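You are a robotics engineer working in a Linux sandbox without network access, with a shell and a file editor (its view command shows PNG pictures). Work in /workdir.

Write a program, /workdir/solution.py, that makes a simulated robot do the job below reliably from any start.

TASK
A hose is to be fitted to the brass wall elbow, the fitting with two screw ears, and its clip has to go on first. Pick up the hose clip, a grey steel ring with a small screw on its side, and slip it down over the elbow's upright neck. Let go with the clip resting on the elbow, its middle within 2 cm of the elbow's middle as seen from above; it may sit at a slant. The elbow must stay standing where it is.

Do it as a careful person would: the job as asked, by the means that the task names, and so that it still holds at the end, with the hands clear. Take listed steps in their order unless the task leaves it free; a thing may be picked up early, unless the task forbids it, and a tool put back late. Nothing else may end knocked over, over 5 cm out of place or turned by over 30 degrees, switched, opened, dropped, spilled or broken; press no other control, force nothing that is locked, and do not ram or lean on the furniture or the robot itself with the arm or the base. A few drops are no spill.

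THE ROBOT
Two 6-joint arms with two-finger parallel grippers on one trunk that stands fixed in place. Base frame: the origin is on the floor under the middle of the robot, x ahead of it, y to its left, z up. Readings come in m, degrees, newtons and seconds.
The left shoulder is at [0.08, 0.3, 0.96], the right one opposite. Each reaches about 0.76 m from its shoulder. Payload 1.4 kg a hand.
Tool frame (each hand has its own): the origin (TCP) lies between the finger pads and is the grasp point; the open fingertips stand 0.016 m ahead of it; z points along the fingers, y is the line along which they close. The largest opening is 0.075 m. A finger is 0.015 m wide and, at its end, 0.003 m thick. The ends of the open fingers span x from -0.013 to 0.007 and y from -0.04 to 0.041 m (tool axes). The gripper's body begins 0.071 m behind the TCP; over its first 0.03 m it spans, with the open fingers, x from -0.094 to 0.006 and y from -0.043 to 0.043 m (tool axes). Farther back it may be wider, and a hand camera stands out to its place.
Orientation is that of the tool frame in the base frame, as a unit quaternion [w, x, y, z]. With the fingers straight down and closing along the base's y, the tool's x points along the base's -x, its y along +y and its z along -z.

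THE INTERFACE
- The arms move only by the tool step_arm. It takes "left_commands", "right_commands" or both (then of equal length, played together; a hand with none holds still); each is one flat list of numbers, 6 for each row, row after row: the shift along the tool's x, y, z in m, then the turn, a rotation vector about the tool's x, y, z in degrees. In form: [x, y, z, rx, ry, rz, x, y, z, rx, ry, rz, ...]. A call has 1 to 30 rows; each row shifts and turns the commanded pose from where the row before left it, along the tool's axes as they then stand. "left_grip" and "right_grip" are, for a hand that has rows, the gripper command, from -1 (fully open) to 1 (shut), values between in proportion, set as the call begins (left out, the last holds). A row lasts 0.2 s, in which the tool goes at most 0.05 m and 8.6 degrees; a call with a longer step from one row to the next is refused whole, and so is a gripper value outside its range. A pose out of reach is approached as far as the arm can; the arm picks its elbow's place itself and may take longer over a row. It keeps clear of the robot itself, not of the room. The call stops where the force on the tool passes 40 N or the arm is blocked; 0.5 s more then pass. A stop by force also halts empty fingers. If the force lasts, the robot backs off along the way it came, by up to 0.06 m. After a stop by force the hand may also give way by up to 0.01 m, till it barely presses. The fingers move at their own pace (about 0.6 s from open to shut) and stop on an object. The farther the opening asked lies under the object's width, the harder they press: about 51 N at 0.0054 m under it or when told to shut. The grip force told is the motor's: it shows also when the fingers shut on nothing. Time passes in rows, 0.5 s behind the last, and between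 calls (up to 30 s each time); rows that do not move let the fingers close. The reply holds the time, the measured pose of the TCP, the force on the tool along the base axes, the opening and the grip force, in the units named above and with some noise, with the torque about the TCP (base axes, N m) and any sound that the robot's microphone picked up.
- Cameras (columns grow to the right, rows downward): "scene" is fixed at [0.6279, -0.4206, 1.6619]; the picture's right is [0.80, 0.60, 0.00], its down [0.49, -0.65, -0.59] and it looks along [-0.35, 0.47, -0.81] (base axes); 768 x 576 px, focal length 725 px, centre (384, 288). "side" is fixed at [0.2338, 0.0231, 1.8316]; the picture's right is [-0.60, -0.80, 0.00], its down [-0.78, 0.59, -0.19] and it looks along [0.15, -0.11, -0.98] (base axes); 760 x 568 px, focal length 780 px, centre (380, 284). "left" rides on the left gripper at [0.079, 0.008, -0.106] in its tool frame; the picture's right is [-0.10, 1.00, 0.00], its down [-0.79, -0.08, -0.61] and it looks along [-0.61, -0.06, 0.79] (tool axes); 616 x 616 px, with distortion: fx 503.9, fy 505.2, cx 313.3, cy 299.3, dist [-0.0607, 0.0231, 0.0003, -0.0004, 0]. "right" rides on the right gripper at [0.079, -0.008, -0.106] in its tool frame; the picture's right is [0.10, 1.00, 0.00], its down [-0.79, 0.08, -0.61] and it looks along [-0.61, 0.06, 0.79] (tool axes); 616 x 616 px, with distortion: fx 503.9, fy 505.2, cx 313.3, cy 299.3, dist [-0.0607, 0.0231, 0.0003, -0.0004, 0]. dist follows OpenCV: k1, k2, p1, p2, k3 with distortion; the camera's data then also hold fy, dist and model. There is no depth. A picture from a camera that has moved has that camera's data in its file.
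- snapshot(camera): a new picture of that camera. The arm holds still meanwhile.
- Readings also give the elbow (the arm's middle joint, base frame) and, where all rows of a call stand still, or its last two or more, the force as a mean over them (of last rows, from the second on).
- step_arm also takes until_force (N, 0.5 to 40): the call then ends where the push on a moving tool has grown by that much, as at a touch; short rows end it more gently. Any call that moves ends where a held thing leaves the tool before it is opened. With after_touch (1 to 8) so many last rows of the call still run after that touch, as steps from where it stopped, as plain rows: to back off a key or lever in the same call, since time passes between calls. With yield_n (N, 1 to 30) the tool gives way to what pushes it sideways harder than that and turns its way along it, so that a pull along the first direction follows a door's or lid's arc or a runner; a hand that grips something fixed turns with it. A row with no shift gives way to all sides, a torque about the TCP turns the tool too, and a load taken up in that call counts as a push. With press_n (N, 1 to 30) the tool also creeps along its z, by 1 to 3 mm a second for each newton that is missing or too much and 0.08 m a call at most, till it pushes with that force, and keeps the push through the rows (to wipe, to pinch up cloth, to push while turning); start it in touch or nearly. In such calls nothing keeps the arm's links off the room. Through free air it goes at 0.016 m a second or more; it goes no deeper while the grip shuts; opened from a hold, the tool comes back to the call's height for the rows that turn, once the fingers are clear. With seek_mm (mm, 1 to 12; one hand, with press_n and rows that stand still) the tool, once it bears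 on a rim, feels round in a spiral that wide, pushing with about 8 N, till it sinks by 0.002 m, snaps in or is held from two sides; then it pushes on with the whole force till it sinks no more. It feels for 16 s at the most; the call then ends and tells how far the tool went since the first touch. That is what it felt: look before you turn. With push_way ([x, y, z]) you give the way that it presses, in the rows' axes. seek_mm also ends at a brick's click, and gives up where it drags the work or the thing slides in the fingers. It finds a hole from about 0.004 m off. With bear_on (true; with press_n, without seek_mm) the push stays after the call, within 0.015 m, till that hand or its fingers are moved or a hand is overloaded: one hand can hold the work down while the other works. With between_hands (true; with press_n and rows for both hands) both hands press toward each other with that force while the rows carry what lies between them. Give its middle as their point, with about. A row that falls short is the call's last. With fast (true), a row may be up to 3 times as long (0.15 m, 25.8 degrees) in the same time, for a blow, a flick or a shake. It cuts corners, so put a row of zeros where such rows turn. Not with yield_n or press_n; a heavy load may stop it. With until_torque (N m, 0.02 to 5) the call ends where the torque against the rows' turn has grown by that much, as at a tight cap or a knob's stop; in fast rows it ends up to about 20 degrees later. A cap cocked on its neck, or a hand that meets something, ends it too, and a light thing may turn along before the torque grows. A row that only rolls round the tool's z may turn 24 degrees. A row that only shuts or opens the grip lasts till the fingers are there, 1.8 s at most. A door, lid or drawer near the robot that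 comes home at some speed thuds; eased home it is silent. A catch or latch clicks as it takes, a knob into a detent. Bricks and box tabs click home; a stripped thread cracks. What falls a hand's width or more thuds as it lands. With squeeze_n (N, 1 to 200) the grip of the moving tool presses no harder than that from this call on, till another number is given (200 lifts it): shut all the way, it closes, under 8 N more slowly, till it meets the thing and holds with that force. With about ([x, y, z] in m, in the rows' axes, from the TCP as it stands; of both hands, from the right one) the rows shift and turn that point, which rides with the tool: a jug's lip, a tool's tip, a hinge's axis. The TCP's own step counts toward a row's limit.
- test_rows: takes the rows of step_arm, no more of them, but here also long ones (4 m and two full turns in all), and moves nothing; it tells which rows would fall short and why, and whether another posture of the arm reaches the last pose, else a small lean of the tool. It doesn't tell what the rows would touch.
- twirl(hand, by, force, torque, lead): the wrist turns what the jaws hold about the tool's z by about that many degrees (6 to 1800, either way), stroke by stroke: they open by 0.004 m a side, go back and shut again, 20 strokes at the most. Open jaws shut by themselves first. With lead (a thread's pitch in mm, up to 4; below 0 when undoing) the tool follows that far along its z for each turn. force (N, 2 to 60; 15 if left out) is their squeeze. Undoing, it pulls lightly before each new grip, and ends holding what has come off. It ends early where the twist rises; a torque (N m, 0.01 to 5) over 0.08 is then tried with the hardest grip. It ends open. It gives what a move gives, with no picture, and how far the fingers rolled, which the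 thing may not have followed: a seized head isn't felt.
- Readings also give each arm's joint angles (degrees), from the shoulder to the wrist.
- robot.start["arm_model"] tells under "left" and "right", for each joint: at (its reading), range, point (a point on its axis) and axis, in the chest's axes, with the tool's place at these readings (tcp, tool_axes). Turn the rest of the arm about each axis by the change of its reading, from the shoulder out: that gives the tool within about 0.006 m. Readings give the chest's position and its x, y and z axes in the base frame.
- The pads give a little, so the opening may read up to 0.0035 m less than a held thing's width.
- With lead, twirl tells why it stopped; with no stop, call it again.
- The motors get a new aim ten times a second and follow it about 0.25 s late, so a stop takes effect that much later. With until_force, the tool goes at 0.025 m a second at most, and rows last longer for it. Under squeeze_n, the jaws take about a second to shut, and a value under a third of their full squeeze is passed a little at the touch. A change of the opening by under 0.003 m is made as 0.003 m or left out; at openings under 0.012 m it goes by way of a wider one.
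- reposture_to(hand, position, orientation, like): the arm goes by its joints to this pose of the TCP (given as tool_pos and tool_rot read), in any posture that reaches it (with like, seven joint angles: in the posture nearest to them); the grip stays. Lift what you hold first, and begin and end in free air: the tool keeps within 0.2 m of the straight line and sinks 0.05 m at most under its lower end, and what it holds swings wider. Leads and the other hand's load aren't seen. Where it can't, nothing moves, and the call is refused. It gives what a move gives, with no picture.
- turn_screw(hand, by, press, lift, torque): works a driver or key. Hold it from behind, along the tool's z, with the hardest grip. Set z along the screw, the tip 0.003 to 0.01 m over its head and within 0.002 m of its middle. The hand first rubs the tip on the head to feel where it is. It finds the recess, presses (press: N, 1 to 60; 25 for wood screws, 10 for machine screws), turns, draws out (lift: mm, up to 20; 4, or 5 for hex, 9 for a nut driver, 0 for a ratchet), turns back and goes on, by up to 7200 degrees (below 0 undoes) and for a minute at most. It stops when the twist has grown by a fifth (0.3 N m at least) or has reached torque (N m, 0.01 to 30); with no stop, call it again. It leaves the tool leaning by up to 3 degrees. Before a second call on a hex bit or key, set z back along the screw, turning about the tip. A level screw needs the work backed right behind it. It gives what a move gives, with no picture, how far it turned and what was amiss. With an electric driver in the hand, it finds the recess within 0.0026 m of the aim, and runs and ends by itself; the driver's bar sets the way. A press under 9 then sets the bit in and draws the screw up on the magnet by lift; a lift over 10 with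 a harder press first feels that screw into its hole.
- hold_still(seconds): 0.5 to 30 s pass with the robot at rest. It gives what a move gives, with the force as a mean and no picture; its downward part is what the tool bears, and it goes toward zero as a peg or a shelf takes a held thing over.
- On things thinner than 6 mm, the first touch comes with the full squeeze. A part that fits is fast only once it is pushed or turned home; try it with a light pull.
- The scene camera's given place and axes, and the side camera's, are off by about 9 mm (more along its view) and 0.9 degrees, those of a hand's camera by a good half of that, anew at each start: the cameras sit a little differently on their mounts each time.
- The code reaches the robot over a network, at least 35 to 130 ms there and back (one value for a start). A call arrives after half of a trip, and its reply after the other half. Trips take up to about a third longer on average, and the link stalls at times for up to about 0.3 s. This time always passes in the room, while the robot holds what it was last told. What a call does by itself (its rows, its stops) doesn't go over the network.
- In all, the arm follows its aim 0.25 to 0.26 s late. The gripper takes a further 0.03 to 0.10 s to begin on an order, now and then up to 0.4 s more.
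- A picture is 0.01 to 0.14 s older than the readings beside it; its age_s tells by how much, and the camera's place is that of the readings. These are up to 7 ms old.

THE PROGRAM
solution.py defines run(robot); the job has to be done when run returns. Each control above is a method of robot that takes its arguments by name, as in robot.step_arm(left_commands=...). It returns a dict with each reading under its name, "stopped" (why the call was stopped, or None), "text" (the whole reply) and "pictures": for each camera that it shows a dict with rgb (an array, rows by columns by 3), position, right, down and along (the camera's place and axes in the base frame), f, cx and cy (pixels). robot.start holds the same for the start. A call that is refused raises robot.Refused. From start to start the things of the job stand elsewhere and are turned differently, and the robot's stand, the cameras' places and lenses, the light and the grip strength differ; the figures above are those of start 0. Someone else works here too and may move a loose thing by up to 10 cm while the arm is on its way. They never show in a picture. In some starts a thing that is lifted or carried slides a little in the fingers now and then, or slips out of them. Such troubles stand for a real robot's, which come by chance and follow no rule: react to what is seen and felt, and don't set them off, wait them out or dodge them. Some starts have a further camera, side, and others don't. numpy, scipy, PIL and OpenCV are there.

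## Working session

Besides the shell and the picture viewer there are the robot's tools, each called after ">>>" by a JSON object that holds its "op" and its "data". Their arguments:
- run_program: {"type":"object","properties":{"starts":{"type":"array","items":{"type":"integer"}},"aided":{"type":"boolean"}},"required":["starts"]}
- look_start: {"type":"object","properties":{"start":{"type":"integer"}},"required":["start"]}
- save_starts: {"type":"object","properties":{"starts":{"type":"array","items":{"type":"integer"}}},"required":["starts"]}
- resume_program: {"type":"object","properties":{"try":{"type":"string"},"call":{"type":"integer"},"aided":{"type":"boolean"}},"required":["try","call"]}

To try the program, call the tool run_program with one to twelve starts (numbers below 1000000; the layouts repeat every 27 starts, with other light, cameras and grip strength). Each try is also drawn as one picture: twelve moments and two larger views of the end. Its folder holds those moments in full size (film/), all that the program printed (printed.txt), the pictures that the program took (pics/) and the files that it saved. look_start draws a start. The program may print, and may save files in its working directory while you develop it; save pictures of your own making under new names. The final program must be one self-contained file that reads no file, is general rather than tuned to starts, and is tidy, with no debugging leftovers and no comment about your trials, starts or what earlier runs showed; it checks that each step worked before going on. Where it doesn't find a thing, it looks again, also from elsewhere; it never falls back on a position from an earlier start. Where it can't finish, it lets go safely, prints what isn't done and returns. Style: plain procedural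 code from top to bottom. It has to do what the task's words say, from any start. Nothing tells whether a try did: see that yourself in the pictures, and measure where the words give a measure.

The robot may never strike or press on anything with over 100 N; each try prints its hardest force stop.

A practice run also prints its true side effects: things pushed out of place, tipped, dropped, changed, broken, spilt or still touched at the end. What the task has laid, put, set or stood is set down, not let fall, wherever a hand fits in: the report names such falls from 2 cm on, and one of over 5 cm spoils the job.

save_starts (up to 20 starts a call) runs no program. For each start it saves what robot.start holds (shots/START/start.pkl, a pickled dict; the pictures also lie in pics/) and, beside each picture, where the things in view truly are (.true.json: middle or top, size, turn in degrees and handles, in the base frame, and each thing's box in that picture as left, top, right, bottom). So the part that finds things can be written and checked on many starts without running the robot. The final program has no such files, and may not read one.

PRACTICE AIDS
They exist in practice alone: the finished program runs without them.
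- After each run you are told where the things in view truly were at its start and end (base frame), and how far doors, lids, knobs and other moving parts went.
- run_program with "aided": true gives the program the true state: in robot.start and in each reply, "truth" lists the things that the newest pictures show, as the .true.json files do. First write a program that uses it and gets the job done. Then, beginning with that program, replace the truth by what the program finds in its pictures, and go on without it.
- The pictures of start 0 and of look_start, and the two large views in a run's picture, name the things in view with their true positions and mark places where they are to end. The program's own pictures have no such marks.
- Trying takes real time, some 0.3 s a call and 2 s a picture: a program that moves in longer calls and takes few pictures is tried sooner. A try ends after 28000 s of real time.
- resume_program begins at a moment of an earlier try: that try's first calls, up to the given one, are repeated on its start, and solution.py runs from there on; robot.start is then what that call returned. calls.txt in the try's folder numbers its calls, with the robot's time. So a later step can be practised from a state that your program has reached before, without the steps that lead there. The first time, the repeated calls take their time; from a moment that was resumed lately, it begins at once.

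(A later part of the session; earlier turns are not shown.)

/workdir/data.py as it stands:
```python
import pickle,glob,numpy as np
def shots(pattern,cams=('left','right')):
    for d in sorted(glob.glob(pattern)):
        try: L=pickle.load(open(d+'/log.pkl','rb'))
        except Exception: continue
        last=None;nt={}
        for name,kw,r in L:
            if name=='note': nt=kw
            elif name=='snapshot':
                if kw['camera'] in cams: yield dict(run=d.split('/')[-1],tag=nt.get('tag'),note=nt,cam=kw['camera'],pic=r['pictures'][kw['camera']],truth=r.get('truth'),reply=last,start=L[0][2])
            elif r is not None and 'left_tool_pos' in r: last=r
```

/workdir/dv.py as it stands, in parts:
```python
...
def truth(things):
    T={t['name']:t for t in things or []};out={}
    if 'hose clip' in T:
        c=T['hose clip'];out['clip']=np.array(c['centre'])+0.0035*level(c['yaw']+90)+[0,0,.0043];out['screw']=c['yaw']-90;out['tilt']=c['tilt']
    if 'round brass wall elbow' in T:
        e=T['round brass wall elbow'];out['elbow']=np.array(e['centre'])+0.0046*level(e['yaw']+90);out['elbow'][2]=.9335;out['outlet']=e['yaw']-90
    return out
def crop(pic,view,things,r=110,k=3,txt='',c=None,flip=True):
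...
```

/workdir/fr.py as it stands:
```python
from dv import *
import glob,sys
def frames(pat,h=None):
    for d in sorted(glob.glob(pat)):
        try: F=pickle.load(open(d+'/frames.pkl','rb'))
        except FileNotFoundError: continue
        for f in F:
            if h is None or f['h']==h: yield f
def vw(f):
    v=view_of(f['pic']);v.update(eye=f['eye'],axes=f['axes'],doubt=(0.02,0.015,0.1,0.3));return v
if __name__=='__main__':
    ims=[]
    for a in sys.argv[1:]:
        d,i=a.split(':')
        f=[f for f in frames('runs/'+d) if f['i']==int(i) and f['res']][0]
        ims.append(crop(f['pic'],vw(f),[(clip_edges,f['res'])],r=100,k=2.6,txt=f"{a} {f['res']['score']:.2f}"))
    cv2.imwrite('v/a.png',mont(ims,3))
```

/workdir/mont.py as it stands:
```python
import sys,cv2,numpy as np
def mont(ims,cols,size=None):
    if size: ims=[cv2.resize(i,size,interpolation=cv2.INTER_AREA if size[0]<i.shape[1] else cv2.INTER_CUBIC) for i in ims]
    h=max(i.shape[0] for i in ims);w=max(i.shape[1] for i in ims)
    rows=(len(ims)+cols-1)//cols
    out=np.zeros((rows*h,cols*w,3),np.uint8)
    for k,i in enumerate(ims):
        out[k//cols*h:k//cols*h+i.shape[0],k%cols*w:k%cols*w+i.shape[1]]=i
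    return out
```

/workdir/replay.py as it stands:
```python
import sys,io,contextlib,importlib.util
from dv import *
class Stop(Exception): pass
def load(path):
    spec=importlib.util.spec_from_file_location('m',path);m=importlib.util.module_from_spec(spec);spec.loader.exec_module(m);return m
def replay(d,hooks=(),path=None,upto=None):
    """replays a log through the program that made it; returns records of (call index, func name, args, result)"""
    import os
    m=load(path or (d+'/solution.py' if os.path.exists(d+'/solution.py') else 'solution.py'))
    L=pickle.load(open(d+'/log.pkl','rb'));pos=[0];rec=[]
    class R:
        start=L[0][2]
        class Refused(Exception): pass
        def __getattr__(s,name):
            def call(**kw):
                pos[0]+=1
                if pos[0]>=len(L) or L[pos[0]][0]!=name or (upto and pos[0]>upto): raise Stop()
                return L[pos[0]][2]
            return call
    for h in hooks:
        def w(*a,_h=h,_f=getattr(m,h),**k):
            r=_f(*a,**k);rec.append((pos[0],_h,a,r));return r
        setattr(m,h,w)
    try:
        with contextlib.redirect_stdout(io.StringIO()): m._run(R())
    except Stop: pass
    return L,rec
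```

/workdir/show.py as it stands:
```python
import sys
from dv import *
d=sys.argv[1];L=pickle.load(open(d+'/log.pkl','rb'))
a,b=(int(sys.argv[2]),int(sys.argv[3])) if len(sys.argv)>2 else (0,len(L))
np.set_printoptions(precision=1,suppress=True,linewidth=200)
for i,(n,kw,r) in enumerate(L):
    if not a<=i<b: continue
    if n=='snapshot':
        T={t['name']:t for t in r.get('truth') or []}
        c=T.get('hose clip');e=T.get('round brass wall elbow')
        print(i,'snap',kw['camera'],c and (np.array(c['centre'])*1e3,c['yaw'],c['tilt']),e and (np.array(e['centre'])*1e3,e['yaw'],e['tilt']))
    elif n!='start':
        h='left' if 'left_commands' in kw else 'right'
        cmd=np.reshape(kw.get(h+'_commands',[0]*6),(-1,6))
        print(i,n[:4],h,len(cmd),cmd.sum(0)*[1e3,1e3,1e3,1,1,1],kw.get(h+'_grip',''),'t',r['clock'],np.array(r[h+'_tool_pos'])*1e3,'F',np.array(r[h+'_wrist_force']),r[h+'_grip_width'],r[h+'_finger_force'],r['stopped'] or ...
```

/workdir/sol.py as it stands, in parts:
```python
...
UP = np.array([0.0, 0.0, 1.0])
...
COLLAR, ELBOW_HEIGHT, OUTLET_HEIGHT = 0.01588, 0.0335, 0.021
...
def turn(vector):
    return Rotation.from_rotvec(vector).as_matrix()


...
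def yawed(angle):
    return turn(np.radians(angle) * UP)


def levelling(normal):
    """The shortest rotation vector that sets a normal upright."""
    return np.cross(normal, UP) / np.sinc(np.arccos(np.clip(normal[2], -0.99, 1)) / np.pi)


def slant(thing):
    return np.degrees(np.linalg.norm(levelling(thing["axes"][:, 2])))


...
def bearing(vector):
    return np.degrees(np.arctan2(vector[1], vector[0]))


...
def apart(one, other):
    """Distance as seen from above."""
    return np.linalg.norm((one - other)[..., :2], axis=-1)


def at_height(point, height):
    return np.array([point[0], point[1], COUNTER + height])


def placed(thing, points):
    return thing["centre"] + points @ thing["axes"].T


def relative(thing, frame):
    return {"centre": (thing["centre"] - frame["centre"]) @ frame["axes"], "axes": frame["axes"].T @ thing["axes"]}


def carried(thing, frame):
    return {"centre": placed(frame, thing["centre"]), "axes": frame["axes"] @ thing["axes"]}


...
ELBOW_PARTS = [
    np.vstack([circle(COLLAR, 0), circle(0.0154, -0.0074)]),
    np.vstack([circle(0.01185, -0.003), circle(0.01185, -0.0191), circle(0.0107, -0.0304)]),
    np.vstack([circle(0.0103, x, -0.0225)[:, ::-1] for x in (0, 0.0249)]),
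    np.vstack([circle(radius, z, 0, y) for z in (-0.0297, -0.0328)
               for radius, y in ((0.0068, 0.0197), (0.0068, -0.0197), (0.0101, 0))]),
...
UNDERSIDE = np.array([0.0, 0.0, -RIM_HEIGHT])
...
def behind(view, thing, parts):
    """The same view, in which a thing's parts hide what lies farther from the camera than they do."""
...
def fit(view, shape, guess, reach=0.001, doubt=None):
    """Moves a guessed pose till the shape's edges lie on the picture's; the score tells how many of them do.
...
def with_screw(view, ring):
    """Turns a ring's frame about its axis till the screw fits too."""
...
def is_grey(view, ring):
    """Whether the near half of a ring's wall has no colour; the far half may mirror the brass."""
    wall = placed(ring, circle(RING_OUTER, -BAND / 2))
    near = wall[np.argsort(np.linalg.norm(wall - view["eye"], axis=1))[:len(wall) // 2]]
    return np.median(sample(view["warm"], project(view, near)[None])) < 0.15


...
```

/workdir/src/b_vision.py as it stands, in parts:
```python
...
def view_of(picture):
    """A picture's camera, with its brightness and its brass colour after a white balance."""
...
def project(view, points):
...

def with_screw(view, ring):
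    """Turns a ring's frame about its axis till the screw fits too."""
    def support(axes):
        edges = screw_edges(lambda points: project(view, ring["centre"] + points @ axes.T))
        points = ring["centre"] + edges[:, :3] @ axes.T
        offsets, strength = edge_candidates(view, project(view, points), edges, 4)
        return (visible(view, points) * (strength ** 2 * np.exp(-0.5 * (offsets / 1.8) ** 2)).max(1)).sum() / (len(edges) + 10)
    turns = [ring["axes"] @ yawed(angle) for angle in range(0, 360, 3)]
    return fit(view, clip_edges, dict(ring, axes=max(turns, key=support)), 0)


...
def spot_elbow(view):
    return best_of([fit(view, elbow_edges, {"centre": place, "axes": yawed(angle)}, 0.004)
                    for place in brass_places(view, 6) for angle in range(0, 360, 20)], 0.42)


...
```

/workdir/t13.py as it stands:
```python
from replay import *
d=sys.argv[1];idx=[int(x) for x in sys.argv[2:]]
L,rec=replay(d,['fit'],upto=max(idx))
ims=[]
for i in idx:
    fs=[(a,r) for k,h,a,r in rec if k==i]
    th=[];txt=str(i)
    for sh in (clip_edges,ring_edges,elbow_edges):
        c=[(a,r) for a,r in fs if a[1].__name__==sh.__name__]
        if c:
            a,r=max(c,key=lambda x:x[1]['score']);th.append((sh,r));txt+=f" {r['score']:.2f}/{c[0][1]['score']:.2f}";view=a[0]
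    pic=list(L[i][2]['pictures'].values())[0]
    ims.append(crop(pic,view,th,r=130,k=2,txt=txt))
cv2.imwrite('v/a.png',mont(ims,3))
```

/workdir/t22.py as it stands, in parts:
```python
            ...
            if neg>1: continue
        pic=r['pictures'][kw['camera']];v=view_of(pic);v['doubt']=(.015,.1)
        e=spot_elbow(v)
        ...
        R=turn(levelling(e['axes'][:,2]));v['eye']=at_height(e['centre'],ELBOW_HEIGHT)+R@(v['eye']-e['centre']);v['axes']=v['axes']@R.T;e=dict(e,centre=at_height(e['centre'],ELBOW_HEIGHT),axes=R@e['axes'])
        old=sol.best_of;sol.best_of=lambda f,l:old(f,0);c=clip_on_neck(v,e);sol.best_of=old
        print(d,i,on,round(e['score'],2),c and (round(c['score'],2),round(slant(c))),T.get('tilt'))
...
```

```bash
cd /workdir && cut -c1-100 runs/015_start16/trace.txt | grep -v fingertips; echo; cut -c1-100 runs/015_start5/trace.txt | grep -v fingertips
```

```text
[10] Reaching for the clip at [ 0.562 -0.041] with the left hand. 37 -18
[37]   gap 25.5 off -2.1 -0.4 slant 1.1 pushed 0.0 score 0.4765836858313337
[39]   gap 19.0 off -2.6 -0.7 slant 2.1 pushed 0.0 score 0.4276196080979165
[41]   gap 15.3 off 15.5 -1.4 slant 8.0 pushed 0.0 score 0.28771925797846537
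[43]   gap 15.3 off 15.2 -1.5 slant 11.0 pushed 0.0 score 0.2771006081109451
[51]   gap 37.1 off 9.0 0.9 slant 1.5 pushed 0.0 score 0.5430680188123926
[53]   gap 28.2 off 5.3 0.5 slant 1.8 pushed 0.0 score 0.534374469326952
[55]   gap 17.1 off -1.1 -0.6 slant 1.8 pushed 0.0 score 0.4655050976201982
[57]   gap 9.8 off -0.6 -0.2 slant 3.7 pushed 0.0 score 0.278787929697345
[59]   gap -2.0 off -17.2 -0.1 slant 1.5 pushed 0.0 score 0.2851262454349305
[61]   gap -2.4 off 20.6 -0.3 slant 2.4 pushed 0.0 score 0.3562940177951585
[65]   gap 27.0 off 5.3 -3.2 slant 1.1 pushed 0.0 score 0.5440422191746357
[67]   gap 18.2 off 2.0 -1.9 slant 1.2 pushed 0.0 score 0.5143610389785684
[69]   gap 14.9 off -2.2 0.2 slant 0.8 pushed 0.0 score 0.464608857077404
[71]   gap -0.3 off -15.4 0.6 slant 2.8 pushed 0.0 score 0.32050925490779614
[73]   gap -1.5 off 16.7 1.0 slant 3.1 pushed 0.0 score 0.34234348941483134
[75]   gap 8.1 off 2.6 0.9 slant 3.1 pushed 0.0 score 0.25795787000820714
[77]   gap 1.5 off -6.6 1.3 slant 4.7 pushed 0.0 score 0.2836162198759864
[79]   gap -0.5 off 4.5 1.0 slant 2.8 pushed 0.0 score 0.3589686379126369
[81]   gap 2.4 off 2.7 0.8 slant 3.8 pushed 0.0 score 0.39377186062378133
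[83]   gap 11.1 off -0.5 0.9 slant 3.0 pushed 0.0 score 0.34114592644725056
[85]   gap 10.6 off -0.3 0.6 slant 1.4 pushed 0.0 score 0.3418337044714016
[87]   gap 0.4 off -20.2 0.5 slant 6.2 pushed 0.0 score 0.27262244033040006
[89]   gap -3.8 off 13.6 -0.7 slant 5.4 pushed 0.0 score 0.3210681279379296
[91]   gap -1.8 off 3.6 -1.2 slant 6.1 pushed 7.0 score 0.34796089752394627
[93]   gap 1.2 off -1.0 -1.2 slant 6.1 pushed 7.1 score 0.3425764077329086
[95]   gap 0.2 off 0.2 -1.1 slant 5.7 pushed 4.6 score 0.34768852253623816
[97]   gap 0.7 off 0.8 -1.1 slant 5.7 pushed 3.2 score 0.35341493961774356
[99]   gap 2.0 off -11.2 -0.4 slant 7.9 pushed 0.0 score 0.3254248111044744
[101]   gap -1.7 off 8.9 0.3 slant 5.9 pushed 0.0 score 0.34620922815531896
[103]   gap 12.1 off 1.5 0.7 slant 5.8 pushed 0.0 score 0.34555361011778835
[105]   gap 6.7 off -1.4 0.8 slant 4.1 pushed 0.0 score 0.29824473135017904
[107]   gap 0.9 off -20.9 0.9 slant 9.0 pushed 0.0 score 0.2678443987036856
[109]   gap -14.6 off -9.1 3.5 slant 12.9 pushed 0.0 score 0.2793392109237254
[119] Reaching for the clip at [0.563 0.165] with the left hand. 28 12
[144]   gap 23.9 off 5.9 0.5 slant 5.7 pushed 0.0 score 0.6228393648353037
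[146]   gap 13.5 off 1.0 -0.2 slant 5.7 pushed 0.0 score 0.600716778411025
[148]   gap 10.7 off -2.1 -0.4 slant 6.2 pushed 0.0 score 0.5981966834412948
[150]   gap -8.0 off 2.0 -0.6 slant 4.7 pushed 0.0 score 0.4680317901006969
[152]   gap -7.4 off -0.9 -0.6 slant 5.3 pushed 5.6 score 0.5031711963655414
[154]   gap -15.3 off -2.4 -0.4 slant 14.5 pushed 0.0 score 0.4364867810095347
[159] The clip rests round the neck, 3 mm off its middle. 0.3684379425175754 44.882348794327584
[160] Done.

[12] Reaching for the clip at [ 0.661 -0.32 ] with the right hand. 37 -90
[35]   gap 26.2 off 9.0 3.0 slant 1.9 pushed 0.0 score 0.6613988371950693
[37]   gap 14.0 off 1.5 1.2 slant 1.9 pushed 0.0 score 0.6373270323218123
[39]   gap 13.4 off -1.7 0.2 slant 1.6 pushed 0.0 score 0.6347064822026495
[41]   gap 3.0 off -1.8 -1.2 slant 2.3 pushed 0.0 score 0.617702717496848
[43]   gap -0.7 off -1.6 -1.4 slant 2.7 pushed 0.0 score 0.5890372996108016
[45]   gap -2.1 off 0.7 -1.4 slant 1.9 pushed 0.0 score 0.5463673446466559
[47]   gap -5.9 off 2.0 -1.3 slant 2.3 pushed 0.0 score 0.5433938047559334
[49]   gap -5.7 off 1.2 -1.3 slant 2.0 pushed 5.2 score 0.5594688064741218
[51]   gap -9.5 off -0.8 -0.2 slant 2.3 pushed 0.0 score 0.5254221224370346
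[53]   gap -14.1 off -1.6 0.2 slant 4.3 pushed 0.0 score 0.5271538192268217
[88] The clip rests round the neck, 4 mm off its middle. 0.4406195831018908 27.320723261389983
[89] Done.
```

```bash
cd /workdir && OMP_NUM_THREADS=1 python show.py runs/015_start16 96 122 | cut -c1-150
```

```text
96 step left 1 [-1.5 -1.2 -1.1  0.   0.   0. ]  t 148.9 [591.4 182.4 951.9] F [-5.3  1.6 -2.8] 0.0388 20.9 
97 snap left (array([602., 182., 940.]), 95.0, 15) (array([625., 172., 917.]), 65.0, 0)
98 step left 1 [-1.8 -1.2 -0.4  0.   0.   0. ]  t 150.1 [593.2 181.6 955.4] F [-4.7  0.6 -1.4] 0.0388 21.3 
99 snap left (array([604., 181., 944.]), 95.0, 15) (array([625., 172., 917.]), 65.0, 0)
100 step left 3 [ 6.5 -0.4 -9.2  0.   0.   0. ]  t 151.8 [583.5 182.9 949.9] F [ 6.7  0.  -0.1] 0.0388 21.0 
101 snap left (array([594., 182., 938.]), 95.0, 15) (array([625., 172., 917.]), 65.0, 0)
102 step left 3 [-8.   0.2  4.8  0.   0.   0. ]  t 153.4 [590.8 181.1 962.2] F [-10.    3.2  -2. ] 0.0388 21.2 
103 snap left (array([602., 180., 950.]), 94.0, 16) (array([625., 172., 917.]), 65.0, 0)
104 step left 2 [2.5 0.8 4.1 0.  0.  0. ]  t 154.9 [590.7 181.4 957.9] F [-2.6  1.3  0.3] 0.0388 20.5 
105 snap left (array([602., 180., 946.]), 94.0, 16) (array([625., 172., 917.]), 65.0, 0)
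106 step left 1 [3.2 0.9 0.9 0.  0.  0. ]  t 156.2 [592.1 181.7 958.2] F [1.  0.2 1.7] 0.0388 21.5 
107 snap left (array([603., 180., 947.]), 94.0, 16) (array([625., 172., 917.]), 65.0, 0)
108 step left 6 [ 12.3   0.9 -17.    0.    0.    0. ]  t 158.5 [570.9 186.4 945.7] F [ 5.5 -1.2  0.2] 0.0388 20.9 
109 snap left (array([581., 184., 934.]), 94.0, 17) (array([625., 172., 917.]), 65.0, 0)
110 step left 3 [0. 0. 0. 0. 0. 0.] -0.7066666666666668 t 160.7 [570.5 186.3 945.1] F [-0.9 -0.9 -0.4] 0.064 0.1 
111 step left 4 [-29.2  -1.4 -26.4   0.    0.    0. ]  t 162.1 [570.3 187.7 982.8] F [-1.4  0.7 -5.4] 0.064 0.0 
112 step left 3 [0. 0. 0. 0. 0. 0.] -1.0 t 163.5 [570.4 187.5 983.1] F [ 0.9 -1.4 -1.4] 0.0749 0.1 
113 step left 5 [ 14.3   1.4 -27.    0.2  24.5  -0.6]  t 165.1 [ 543.1  193.9 1007.8] F [-12.2   1.9  -7.1] 0.0749 0.1 
114 snap left (array([573., 169., 906.]), 114.0, 0) (array([625., 172., 917.]), 65.0, 0)
115 step left 2 [ 17.8   0.4 -38.3   0.2   4.3  -0. ]  t 172.3 [ 513.6  202.  1031. ] F [ 8.6 -2.1  4.6] 0.0749 0.1 
116 snap left (array([573., 169., 906.]), 114.0, 0) (array([625., 172., 917.]), 65.0, 0)
117 snap side (array([573., 169., 906.]), 114.0, 0) (array([625., 172., 917.]), 65.0, 0)
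118 step left 1 [ 12.3 -19.2  -8.4   1.1  -0.4   2. ]  t 178.6 [ 497.   190.1 1031.8] F [ 9.7 -1.1  5.2] 0.0749 0.1 
119 snap left (array([573., 169., 906.]), 114.0, 0) (array([625., 172., 917.]), 65.0, 0)
120 step left 10 [  4.2 -55.7  39.7 -23.1 -10.2 -41.5]  t 182.0 [ 515.1  133.2 1001.8] F [-10.4   6.   -4.9] 0.0749 0.2 
121 snap left (array([573., 169., 906.]), 114.0, 0) (array([625., 172., 917.]), 65.0, 0)
```

```bash
cd /workdir && OMP_NUM_THREADS=1 python show.py runs/015_start16 28 52 | grep snap | cut -c1-150; OMP_NUM_THREADS=1 python t13.py runs/015_start16 33 35 37 39 41 57
```

```text
30 snap left (array([566., -45., 906.]), 76.0, 0) (array([623., 172., 917.]), 69.0, 0)
33 snap left (array([543., -29., 972.]), 76.0, 2) (array([623., 172., 917.]), 69.0, 0)
35 snap left (array([616., 174., 968.]), 95.0, 23) (array([623., 172., 917.]), 69.0, 0)
37 snap left (array([597., 182., 948.]), 95.0, 12) (array([623., 172., 917.]), 69.0, 0)
39 snap left (array([598., 183., 943.]), 95.0, 9) (array([623., 172., 917.]), 69.0, 0)
41 snap left (array([598., 183., 941.]), 95.0, 4) (array([623., 172., 917.]), 69.0, 0)
43 snap left (array([609., 180., 940.]), 95.0, 4) (array([625., 172., 917.]), 65.0, 0)
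47 snap left (array([616., 174., 959.]), 96.0, 10) (array([625., 172., 917.]), 65.0, 0)
49 snap left (array([599., 178., 939.]), 95.0, 9) (array([625., 172., 917.]), 65.0, 0)
51 snap left (array([589., 181., 974.]), 95.0, 12) (array([625., 172., 917.]), 65.0, 0)
```

View /workdir/v/a.png

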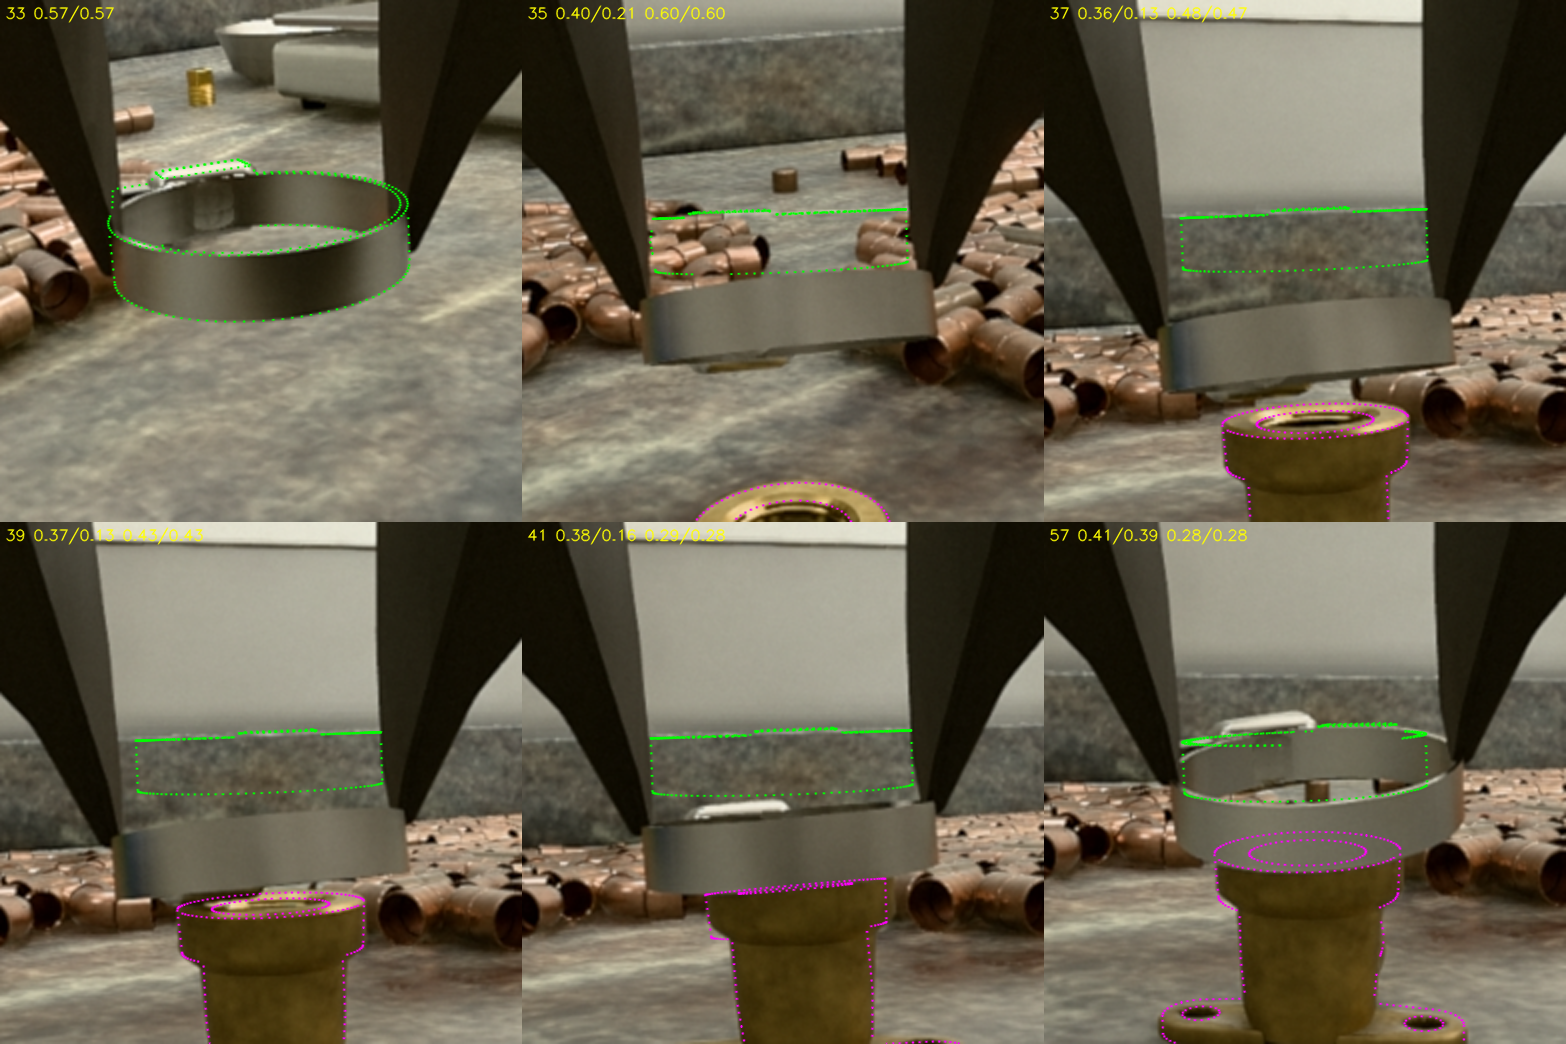

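```bash
cd /workdir
OMP_NUM_THREADS=1 python show.py runs/015_start5 53 66 | cut -c1-150; cat t22.py; cat > t38.py <<'E'
from replay import *
d=sys.argv[1]
L,rec=replay(d,['clip_on_neck','with_screw'])
ims=[]
for i,h,a,r in rec:
    if h=='clip_on_neck':
        c=[r2 for k,h2,a2,r2 in rec if k==i and h2=='with_screw'];c.sort(key=lambda x:-x['score'])
        T=truth(L[i][2]['truth'])
        print(i,r and round(r['score'],2),[(round(x['score'],2),round(slant(x)),round(1e3*apart(placed(x,UNDERSIDE/2),a[1]['centre']),1)) for x in c],T.get('tilt'))
        pic=list(L[i][2]['pictures'].values())[0]
        ims.append(crop(pic,a[0],[(elbow_edges,a[1])]+[(clip_edges,x) for x in c[:1]],r=100,k=2.6,txt=str(i)))
cv2.imwrite('v/a.png',mont(ims,3))
E
OMP_NUM_THREADS=1 python t38.py runs/015_start5
```

```text
53 snap right (array([595., -81., 925.]), -155.0, 4) (array([591., -84., 917.]), -113.0, 0)
54 step right 3 [0. 0. 0. 0. 0. 0.] -0.7066666666666668 t 69.4 [594.8 -78.3 951.4] F [1.  1.5 1. ] 0.064 0.1 
55 step right 4 [-26.3   1.9 -32.    0.    0.    0. ]  t 70.7 [593.1 -79.4 996.3] F [-11.1  -4.7  -4.4] 0.064 0.1 
56 step right 3 [0. 0. 0. 0. 0. 0.] -1.0 t 72.1 [593.1 -79.4 994.5] F [2.5 0.6 2.3] 0.0748 0.1 
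57 step right 2 [ 25.9  -1.  -28.9   1.2   7.9  -0.9]  t 73.1 [559.6 -95.9 995.9] F [-6.1 -1.3 -3.8] 0.0748 0.0 
58 snap right (array([593., -82., 920.]), -159.0, 25) (array([591., -84., 917.]), -113.0, 0)
59 step right 3 [  8.9   2.3 -58.6   0.    0.    0. ]  t 83.9 [ 527.2 -109.5 1039.7] F [12.2  4.8  4.8] 0.0748 0.1 
60 snap right (array([593., -82., 920.]), -159.0, 25) (array([591., -84., 917.]), -113.0, 0)
61 snap side (array([593., -82., 920.]), -159.0, 25) (array([591., -84., 917.]), -113.0, 0)
62 snap scene (array([593., -82., 920.]), -159.0, 25) (array([591., -84., 917.]), -113.0, 0)
63 step right 10 [ 248.8 -200.9 -116.1   12.7   12.1   32.1]  t 95.0 [ 276.5 -348.7 1030. ] F [4.7 0.  3.8] 0.0748 0.0 
64 snap side (array([593., -82., 920.]), -159.0, 25) (array([591., -84., 917.]), -113.0, 0)
65 snap scene (array([593., -82., 920.]), -159.0, 25) (array([591., -84., 917.]), -113.0, 0)
from dv import *
import sol,sys
ims=[]
for d in sorted(sum((glob.glob(a) for a in sys.argv[1:]),[])):
    L=pickle.load(open(d+'/log.pkl','rb'));last=None;neg=0
    for i,(n,kw,r) in enumerate(L):
        if n!='snapshot': last=r;continue
        if kw['camera'] not in('left','right') or last[kw['camera']+'_grip_width']<.07: continue
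        T=truth(r['truth'])
        if 'elbow' not in T: continue
        on='clip' in T and apart(T['clip'],T['elbow'])<.02
        if not on:
            neg+=1
            if neg>1: continue
        pic=r['pictures'][kw['camera']];v=view_of(pic);v['doubt']=(.015,.1)
        e=spot_elbow(v)
        if not e: print(d,i,on,'no elbow');continue
        R=turn(levelling(e['axes'][:,2]));v['eye']=at_height(e['centre'],ELBOW_HEIGHT)+R@(v['eye']-e['centre']);v['axes']=v['axes']@R.T;e=dict(e,centre=at_height(e['centre'],ELBOW_HEIGHT),axes=R@e['axes'])
        old=sol.best_of;sol.best_of=lambda f,l:old(f,0);c=clip_on_neck(v,e);sol.best_of=old
        print(d,i,on,round(e['score'],2),c and (round(c['score'],2),round(slant(c))),T.get('tilt'))
        if on or c: ims.append(crop(pic,v,[(elbow_edges,e)][:0]+([(clip_edges,c)] if c else []),r=90,k=2,txt=f"{d[5:]} {c and round(c['score'],2)}",c=project(v,e['centre']-.015*UP).round()))
cv2.imwrite('v/a.png',mont(ims,4))
58 None [(np.float64(0.21), 9, np.float64(17.5)), (np.float64(0.21), 25, np.float64(12.7)), (np.float64(0.21), 25, np.float64(12.6)), (np.float64(0.19), 21, np.float64(21.4)), (np.float64(0.19), 19, np.float64(9.0))] 25
60 None [(np.float64(0.23), 44, np.float64(11.0)), (np.float64(0.23), 16, np.float64(23.8)), (np.float64(0.22), 45, np.float64(13.5)), (np.float64(0.21), 21, np.float64(10.8)), (np.float64(0.21), 21, np.float64(10.9))] 25
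88 0.44 [(np.float64(0.44), 27, np.float64(4.0)), (np.float64(0.44), 27, np.float64(4.0)), (np.float64(0.44), 27, np.float64(4.0)), (np.float64(0.44), 27, np.float64(3.9)), (np.float64(0.37), 30, np.float64(10.1))] 25
```

View /workdir/v/a.png

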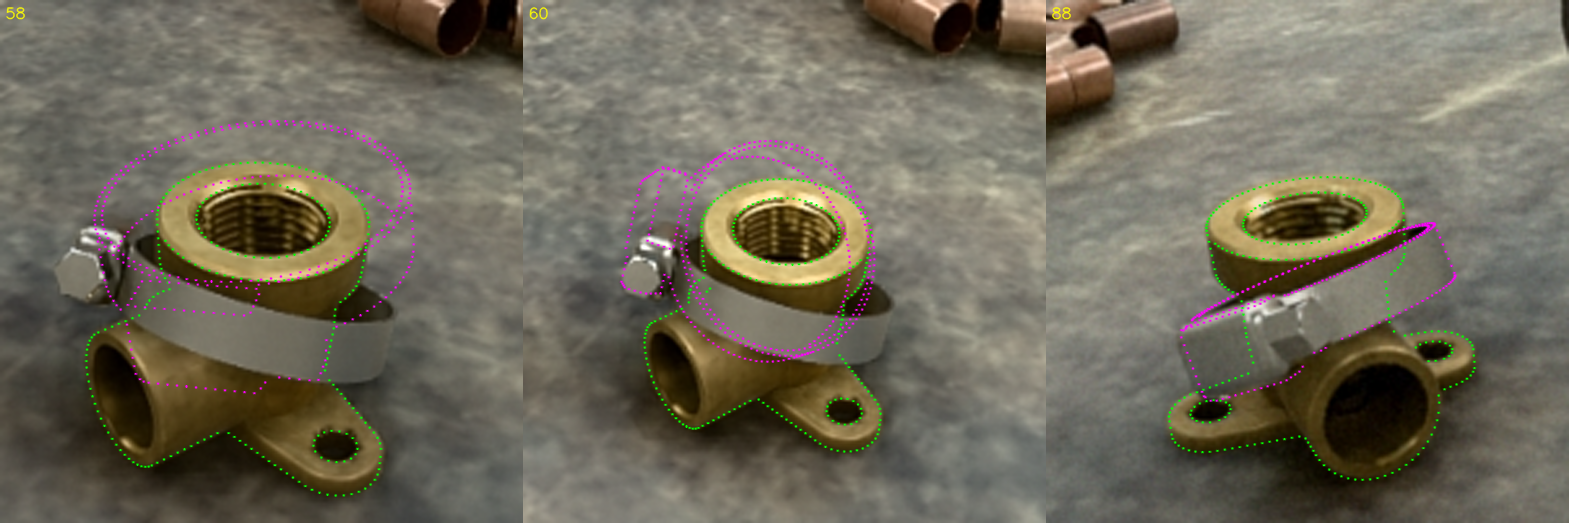

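```bash
cd /workdir && cat > mkneck.py <<'E'
from dv import *
import sys
from multiprocessing import Pool
def job(d):
    L=pickle.load(open(d+'/log.pkl','rb'));last=None;neg=0;out=[]
    for i,(n,kw,r) in enumerate(L):
        if n!='snapshot': last=r;continue
        if kw['camera'] not in('left','right') or last[kw['camera']+'_grip_width']<.07: continue
        T=truth(r['truth'])
        if 'elbow' not in T: continue
        on='clip' in T and apart(T['clip'],T['elbow'])<.02
        pic=r['pictures'][kw['camera']];v=view_of(pic);v['doubt']=(.02,.015,.1,.3)
        if np.linalg.norm(v['eye']-T['elbow'])>.27 or np.abs(project(v,T['elbow'])-308).max()>200: continue
        if not on and neg>=2: continue
        e=spot_elbow(v)
        if not e: print(d,i,on,'no elbow');continue
        neg+=not on
        R=turn(levelling(e['axes'][:,2]));v['eye']=at_height(e['centre'],ELBOW_HEIGHT)+R@(v['eye']-e['centre']);v['axes']=v['axes']@R.T;e=dict(e,centre=at_height(e['centre'],ELBOW_HEIGHT),axes=R@e['axes'])
        out.append(dict(d=d,i=i,on=on,pic=pic,eye=v['eye'],axes=v['axes'],elbow=e,T=T))
    return out
if __name__=='__main__':
    import os
    old=pickle.load(open('neck.pkl','rb')) if os.path.exists('neck.pkl') else []
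    ds=[d for p in sys.argv[1:] for d in sorted(glob.glob(p)) if d not in {f['d'] for f in old}]
    N=old+sum(Pool(2).imap(job,ds),[]);pickle.dump(N,open('neck.pkl','wb'));print(len(N),sum(f['on'] for f in N))
E
time OMP_NUM_THREADS=1 python mkneck.py 'runs/01[235]_*'; OMP_NUM_THREADS=1 python - <<'E'
from fr import *
N=pickle.load(open('neck.pkl','rb'))
ims=[crop(f['pic'],vw(f),[],r=85,k=1.15,txt=f"{f['d'][6:].replace('start','')} {f['T']['tilt']}",c=project(vw(f),f['elbow']['centre']-.017*UP).round()) for f in N if f['on']]
cv2.imwrite('v/a.png',mont(ims,8))
E
```

```text
70 35
real	2m54.476s
user	5m28.146s
sys	0m1.308s
```

View /workdir/v/a.png

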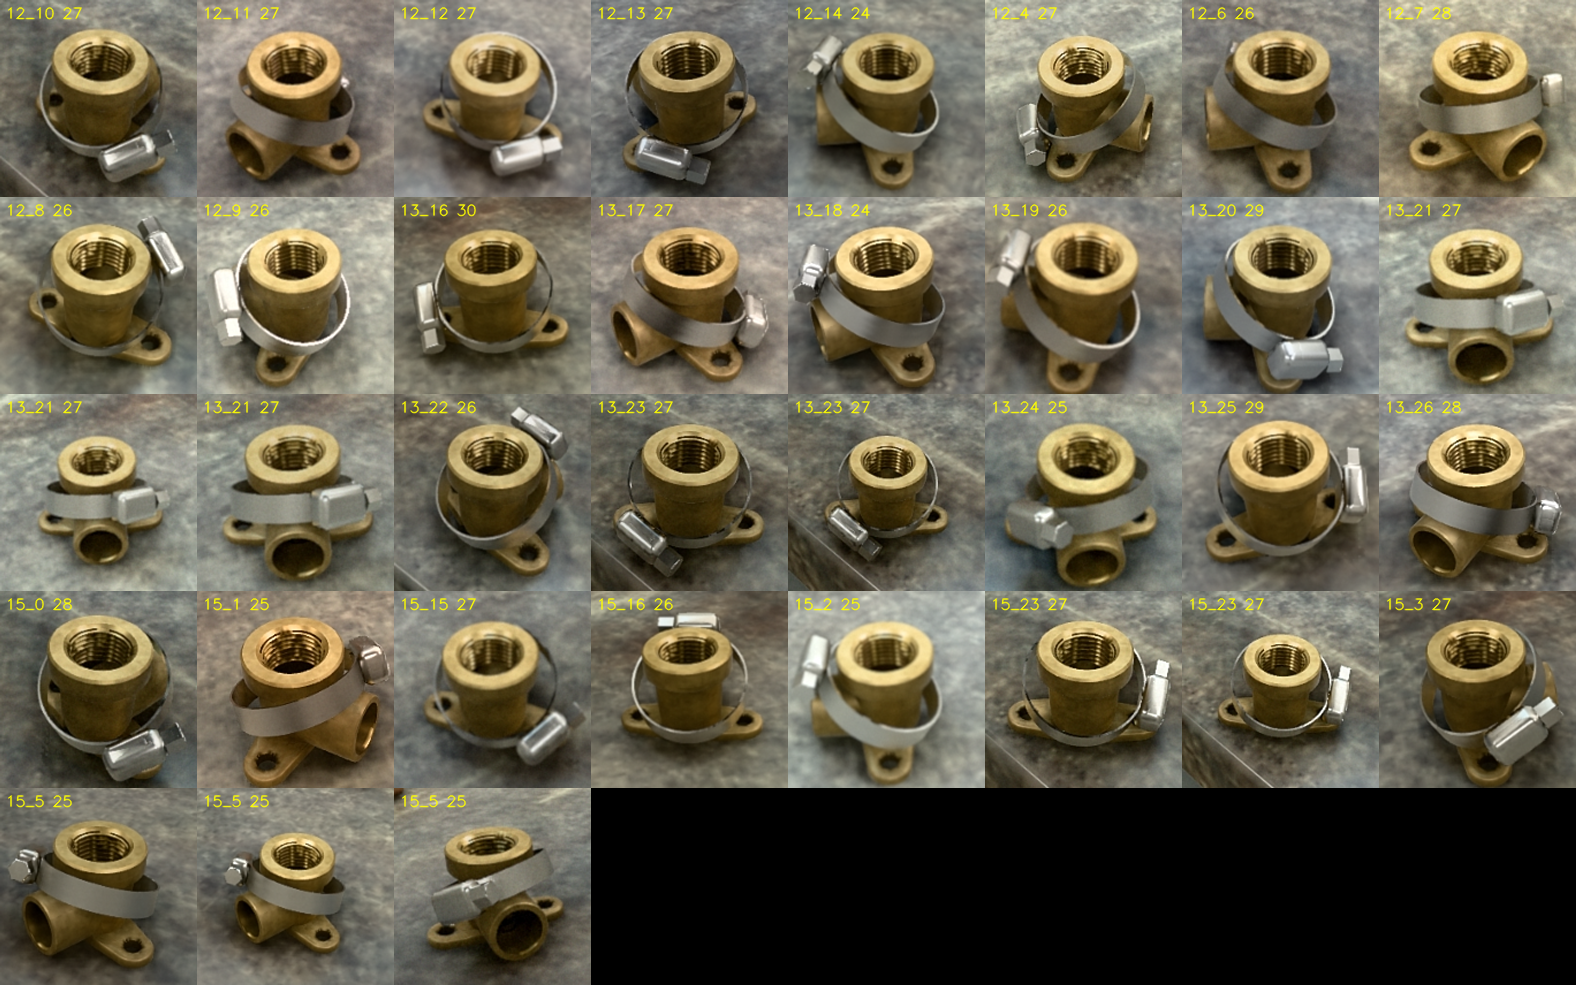

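```bash
cd /workdir && cat > t39.py <<'E'
from fr import *
import sol
from multiprocessing import Pool
np.set_printoptions(precision=1,suppress=True,linewidth=220,floatmode='fixed',sign=' ')
N=pickle.load(open('neck.pkl','rb'))
def job(k):
    f=N[k];e=f['elbow'];view=dict(behind(vw(f),e,ELBOW_PARTS[:3]),doubt=(.002,.0015,.06,.3))
    G=[carried({'centre':np.array([x,y,z]),'axes':yawed(a)@turn([0,-.47,0])},e) for x in(-.002,-.006) for y in(-.004,0,.004) for z in(-.0105,) for a in(-20,0,20)]
    rings=sorted((fit(view,ring_edges,g,.0015) for g in G),key=lambda r:-r['score'])
    c=max([with_screw(view,r) for r in rings[:3]],key=lambda c:c['score']);r=relative(c,e)
    return f"{f['d'][5:]} {f['i']} {f['on']} {c['score']:.2f} ring {rings[0]['score']:.2f} {r['centre']*1e3} tilt {slant(c):.0f}/{f['T'].get('tilt')} dir {bearing(-r['axes'][:,2]):.0f} grey {is_grey(view,c)}",f['on'],c['score']
if __name__=='__main__':
    R=Pool(2).map(job,range(len(N)))
    for s,on,sc in R:
        if on: print(s)
    print('neg',np.sort([100*sc for s,on,sc in R if not on])[::-1][:10])
E
time OMP_NUM_THREADS=1 python t39.py
```

```text
012_start10 53 True 0.53 ring 0.59 [ -0.1  -0.2 -11.7] tilt 26/27 dir 4 grey True
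012_start11 65 True 0.39 ring 0.46 [  0.9   1.0 -10.5] tilt 25/27 dir 1 grey True
012_start12 47 True 0.45 ring 0.48 [  0.8  -1.6 -10.5] tilt 25/27 dir 19 grey True
012_start13 71 True 0.42 ring 0.46 [-1.2  1.3 -9.9] tilt 30/27 dir -21 grey True
012_start14 56 True 0.61 ring 0.64 [ -0.1  -0.4 -12.8] tilt 26/24 dir -3 grey True
012_start4 63 True 0.53 ring 0.58 [ 1.5 -2.9 -9.3] tilt 24/27 dir 22 grey True
012_start6 90 True 0.41 ring 0.51 [  0.3   1.3 -10.2] tilt 25/26 dir 19 grey True
012_start7 61 True 0.47 ring 0.57 [  0.1  -0.3 -11.6] tilt 28/28 dir -18 grey True
012_start8 83 True 0.41 ring 0.43 [ -0.3  -0.4 -11.3] tilt 28/26 dir 19 grey True
012_start9 68 True 0.72 ring 0.78 [ -0.3   1.6 -11.0] tilt 28/26 dir -12 grey True
013_start16 183 True 0.50 ring 0.56 [ -0.8  -0.7 -12.0] tilt 31/30 dir 3 grey True
013_start17 69 True 0.50 ring 0.56 [  0.3   0.0 -12.0] tilt 25/27 dir -7 grey True
013_start18 66 True 0.53 ring 0.59 [ -0.1  -0.0 -11.7] tilt 26/24 dir 1 grey True
013_start19 64 True 0.52 ring 0.58 [ -0.1   1.1 -12.2] tilt 28/26 dir 2 grey True
013_start20 80 True 0.61 ring 0.56 [ -0.1  -0.0 -12.4] tilt 27/29 dir -4 grey True
013_start21 56 True 0.38 ring 0.41 [  2.3  -0.7 -10.8] tilt 29/27 dir -3 grey True
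013_start21 58 True 0.42 ring 0.38 [  1.0  -0.8 -11.9] tilt 29/27 dir -3 grey True
013_start21 82 True 0.40 ring 0.40 [  1.8  -0.7 -11.2] tilt 29/27 dir -2 grey True
013_start22 64 True 0.64 ring 0.73 [ -0.4   0.5 -11.6] tilt 28/26 dir 1 grey True
013_start23 100 True 0.44 ring 0.46 [-2.2  0.3 -8.7] tilt 29/27 dir 3 grey False
013_start23 102 True 0.63 ring 0.63 [ -0.3  -0.2 -10.4] tilt 24/27 dir 8 grey False
013_start24 64 True 0.32 ring 0.32 [ 1.0  0.6 -8.2] tilt 25/25 dir 24 grey True
013_start25 54 True 0.49 ring 0.56 [  2.1  -1.9 -15.8] tilt 28/29 dir 4 grey True
013_start26 70 True 0.44 ring 0.49 [  0.6   0.7 -11.3] tilt 26/28 dir -3 grey True
015_start0 65 True 0.55 ring 0.62 [  0.2  -1.3 -11.7] tilt 26/28 dir 15 grey True
015_start1 69 True 0.35 ring 0.41 [ 1.0 -2.1 -7.1] tilt 26/25 dir -20 grey True
015_start15 64 True 0.34 ring 0.41 [-4.5 -2.8 -7.8] tilt 34/27 dir 14 grey True
015_start16 159 True 0.69 ring 0.72 [ -0.7  -0.4 -11.6] tilt 29/26 dir 1 grey False
015_start2 63 True 0.49 ring 0.57 [  0.1  -0.5 -13.6] tilt 26/25 dir -2 grey True
015_start23 47 True 0.50 ring 0.60 [  0.3   0.1 -12.2] tilt 30/27 dir 7 grey False
015_start23 49 True 0.61 ring 0.72 [ -0.6  -0.3 -11.0] tilt 27/27 dir 14 grey False
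015_start3 60 True 0.68 ring 0.70 [ -0.4  -0.6 -10.4] tilt 27/27 dir 22 grey True
015_start5 58 True 0.49 ring 0.54 [ 0.4  1.4 -9.3] tilt 26/25 dir 22 grey True
015_start5 60 True 0.45 ring 0.51 [ 0.4  1.5 -9.2] tilt 26/25 dir 22 grey True
015_start5 88 True 0.44 ring 0.42 [ 1.9 -0.3 -9.0] tilt 25/25 dir 22 grey True
neg [ 22.5  21.8  21.7  21.5  21.2  20.5  20.2  20.0  18.6  18.5]
real	0m26.802s
user	0m51.673s
sys	0m0.239s
```

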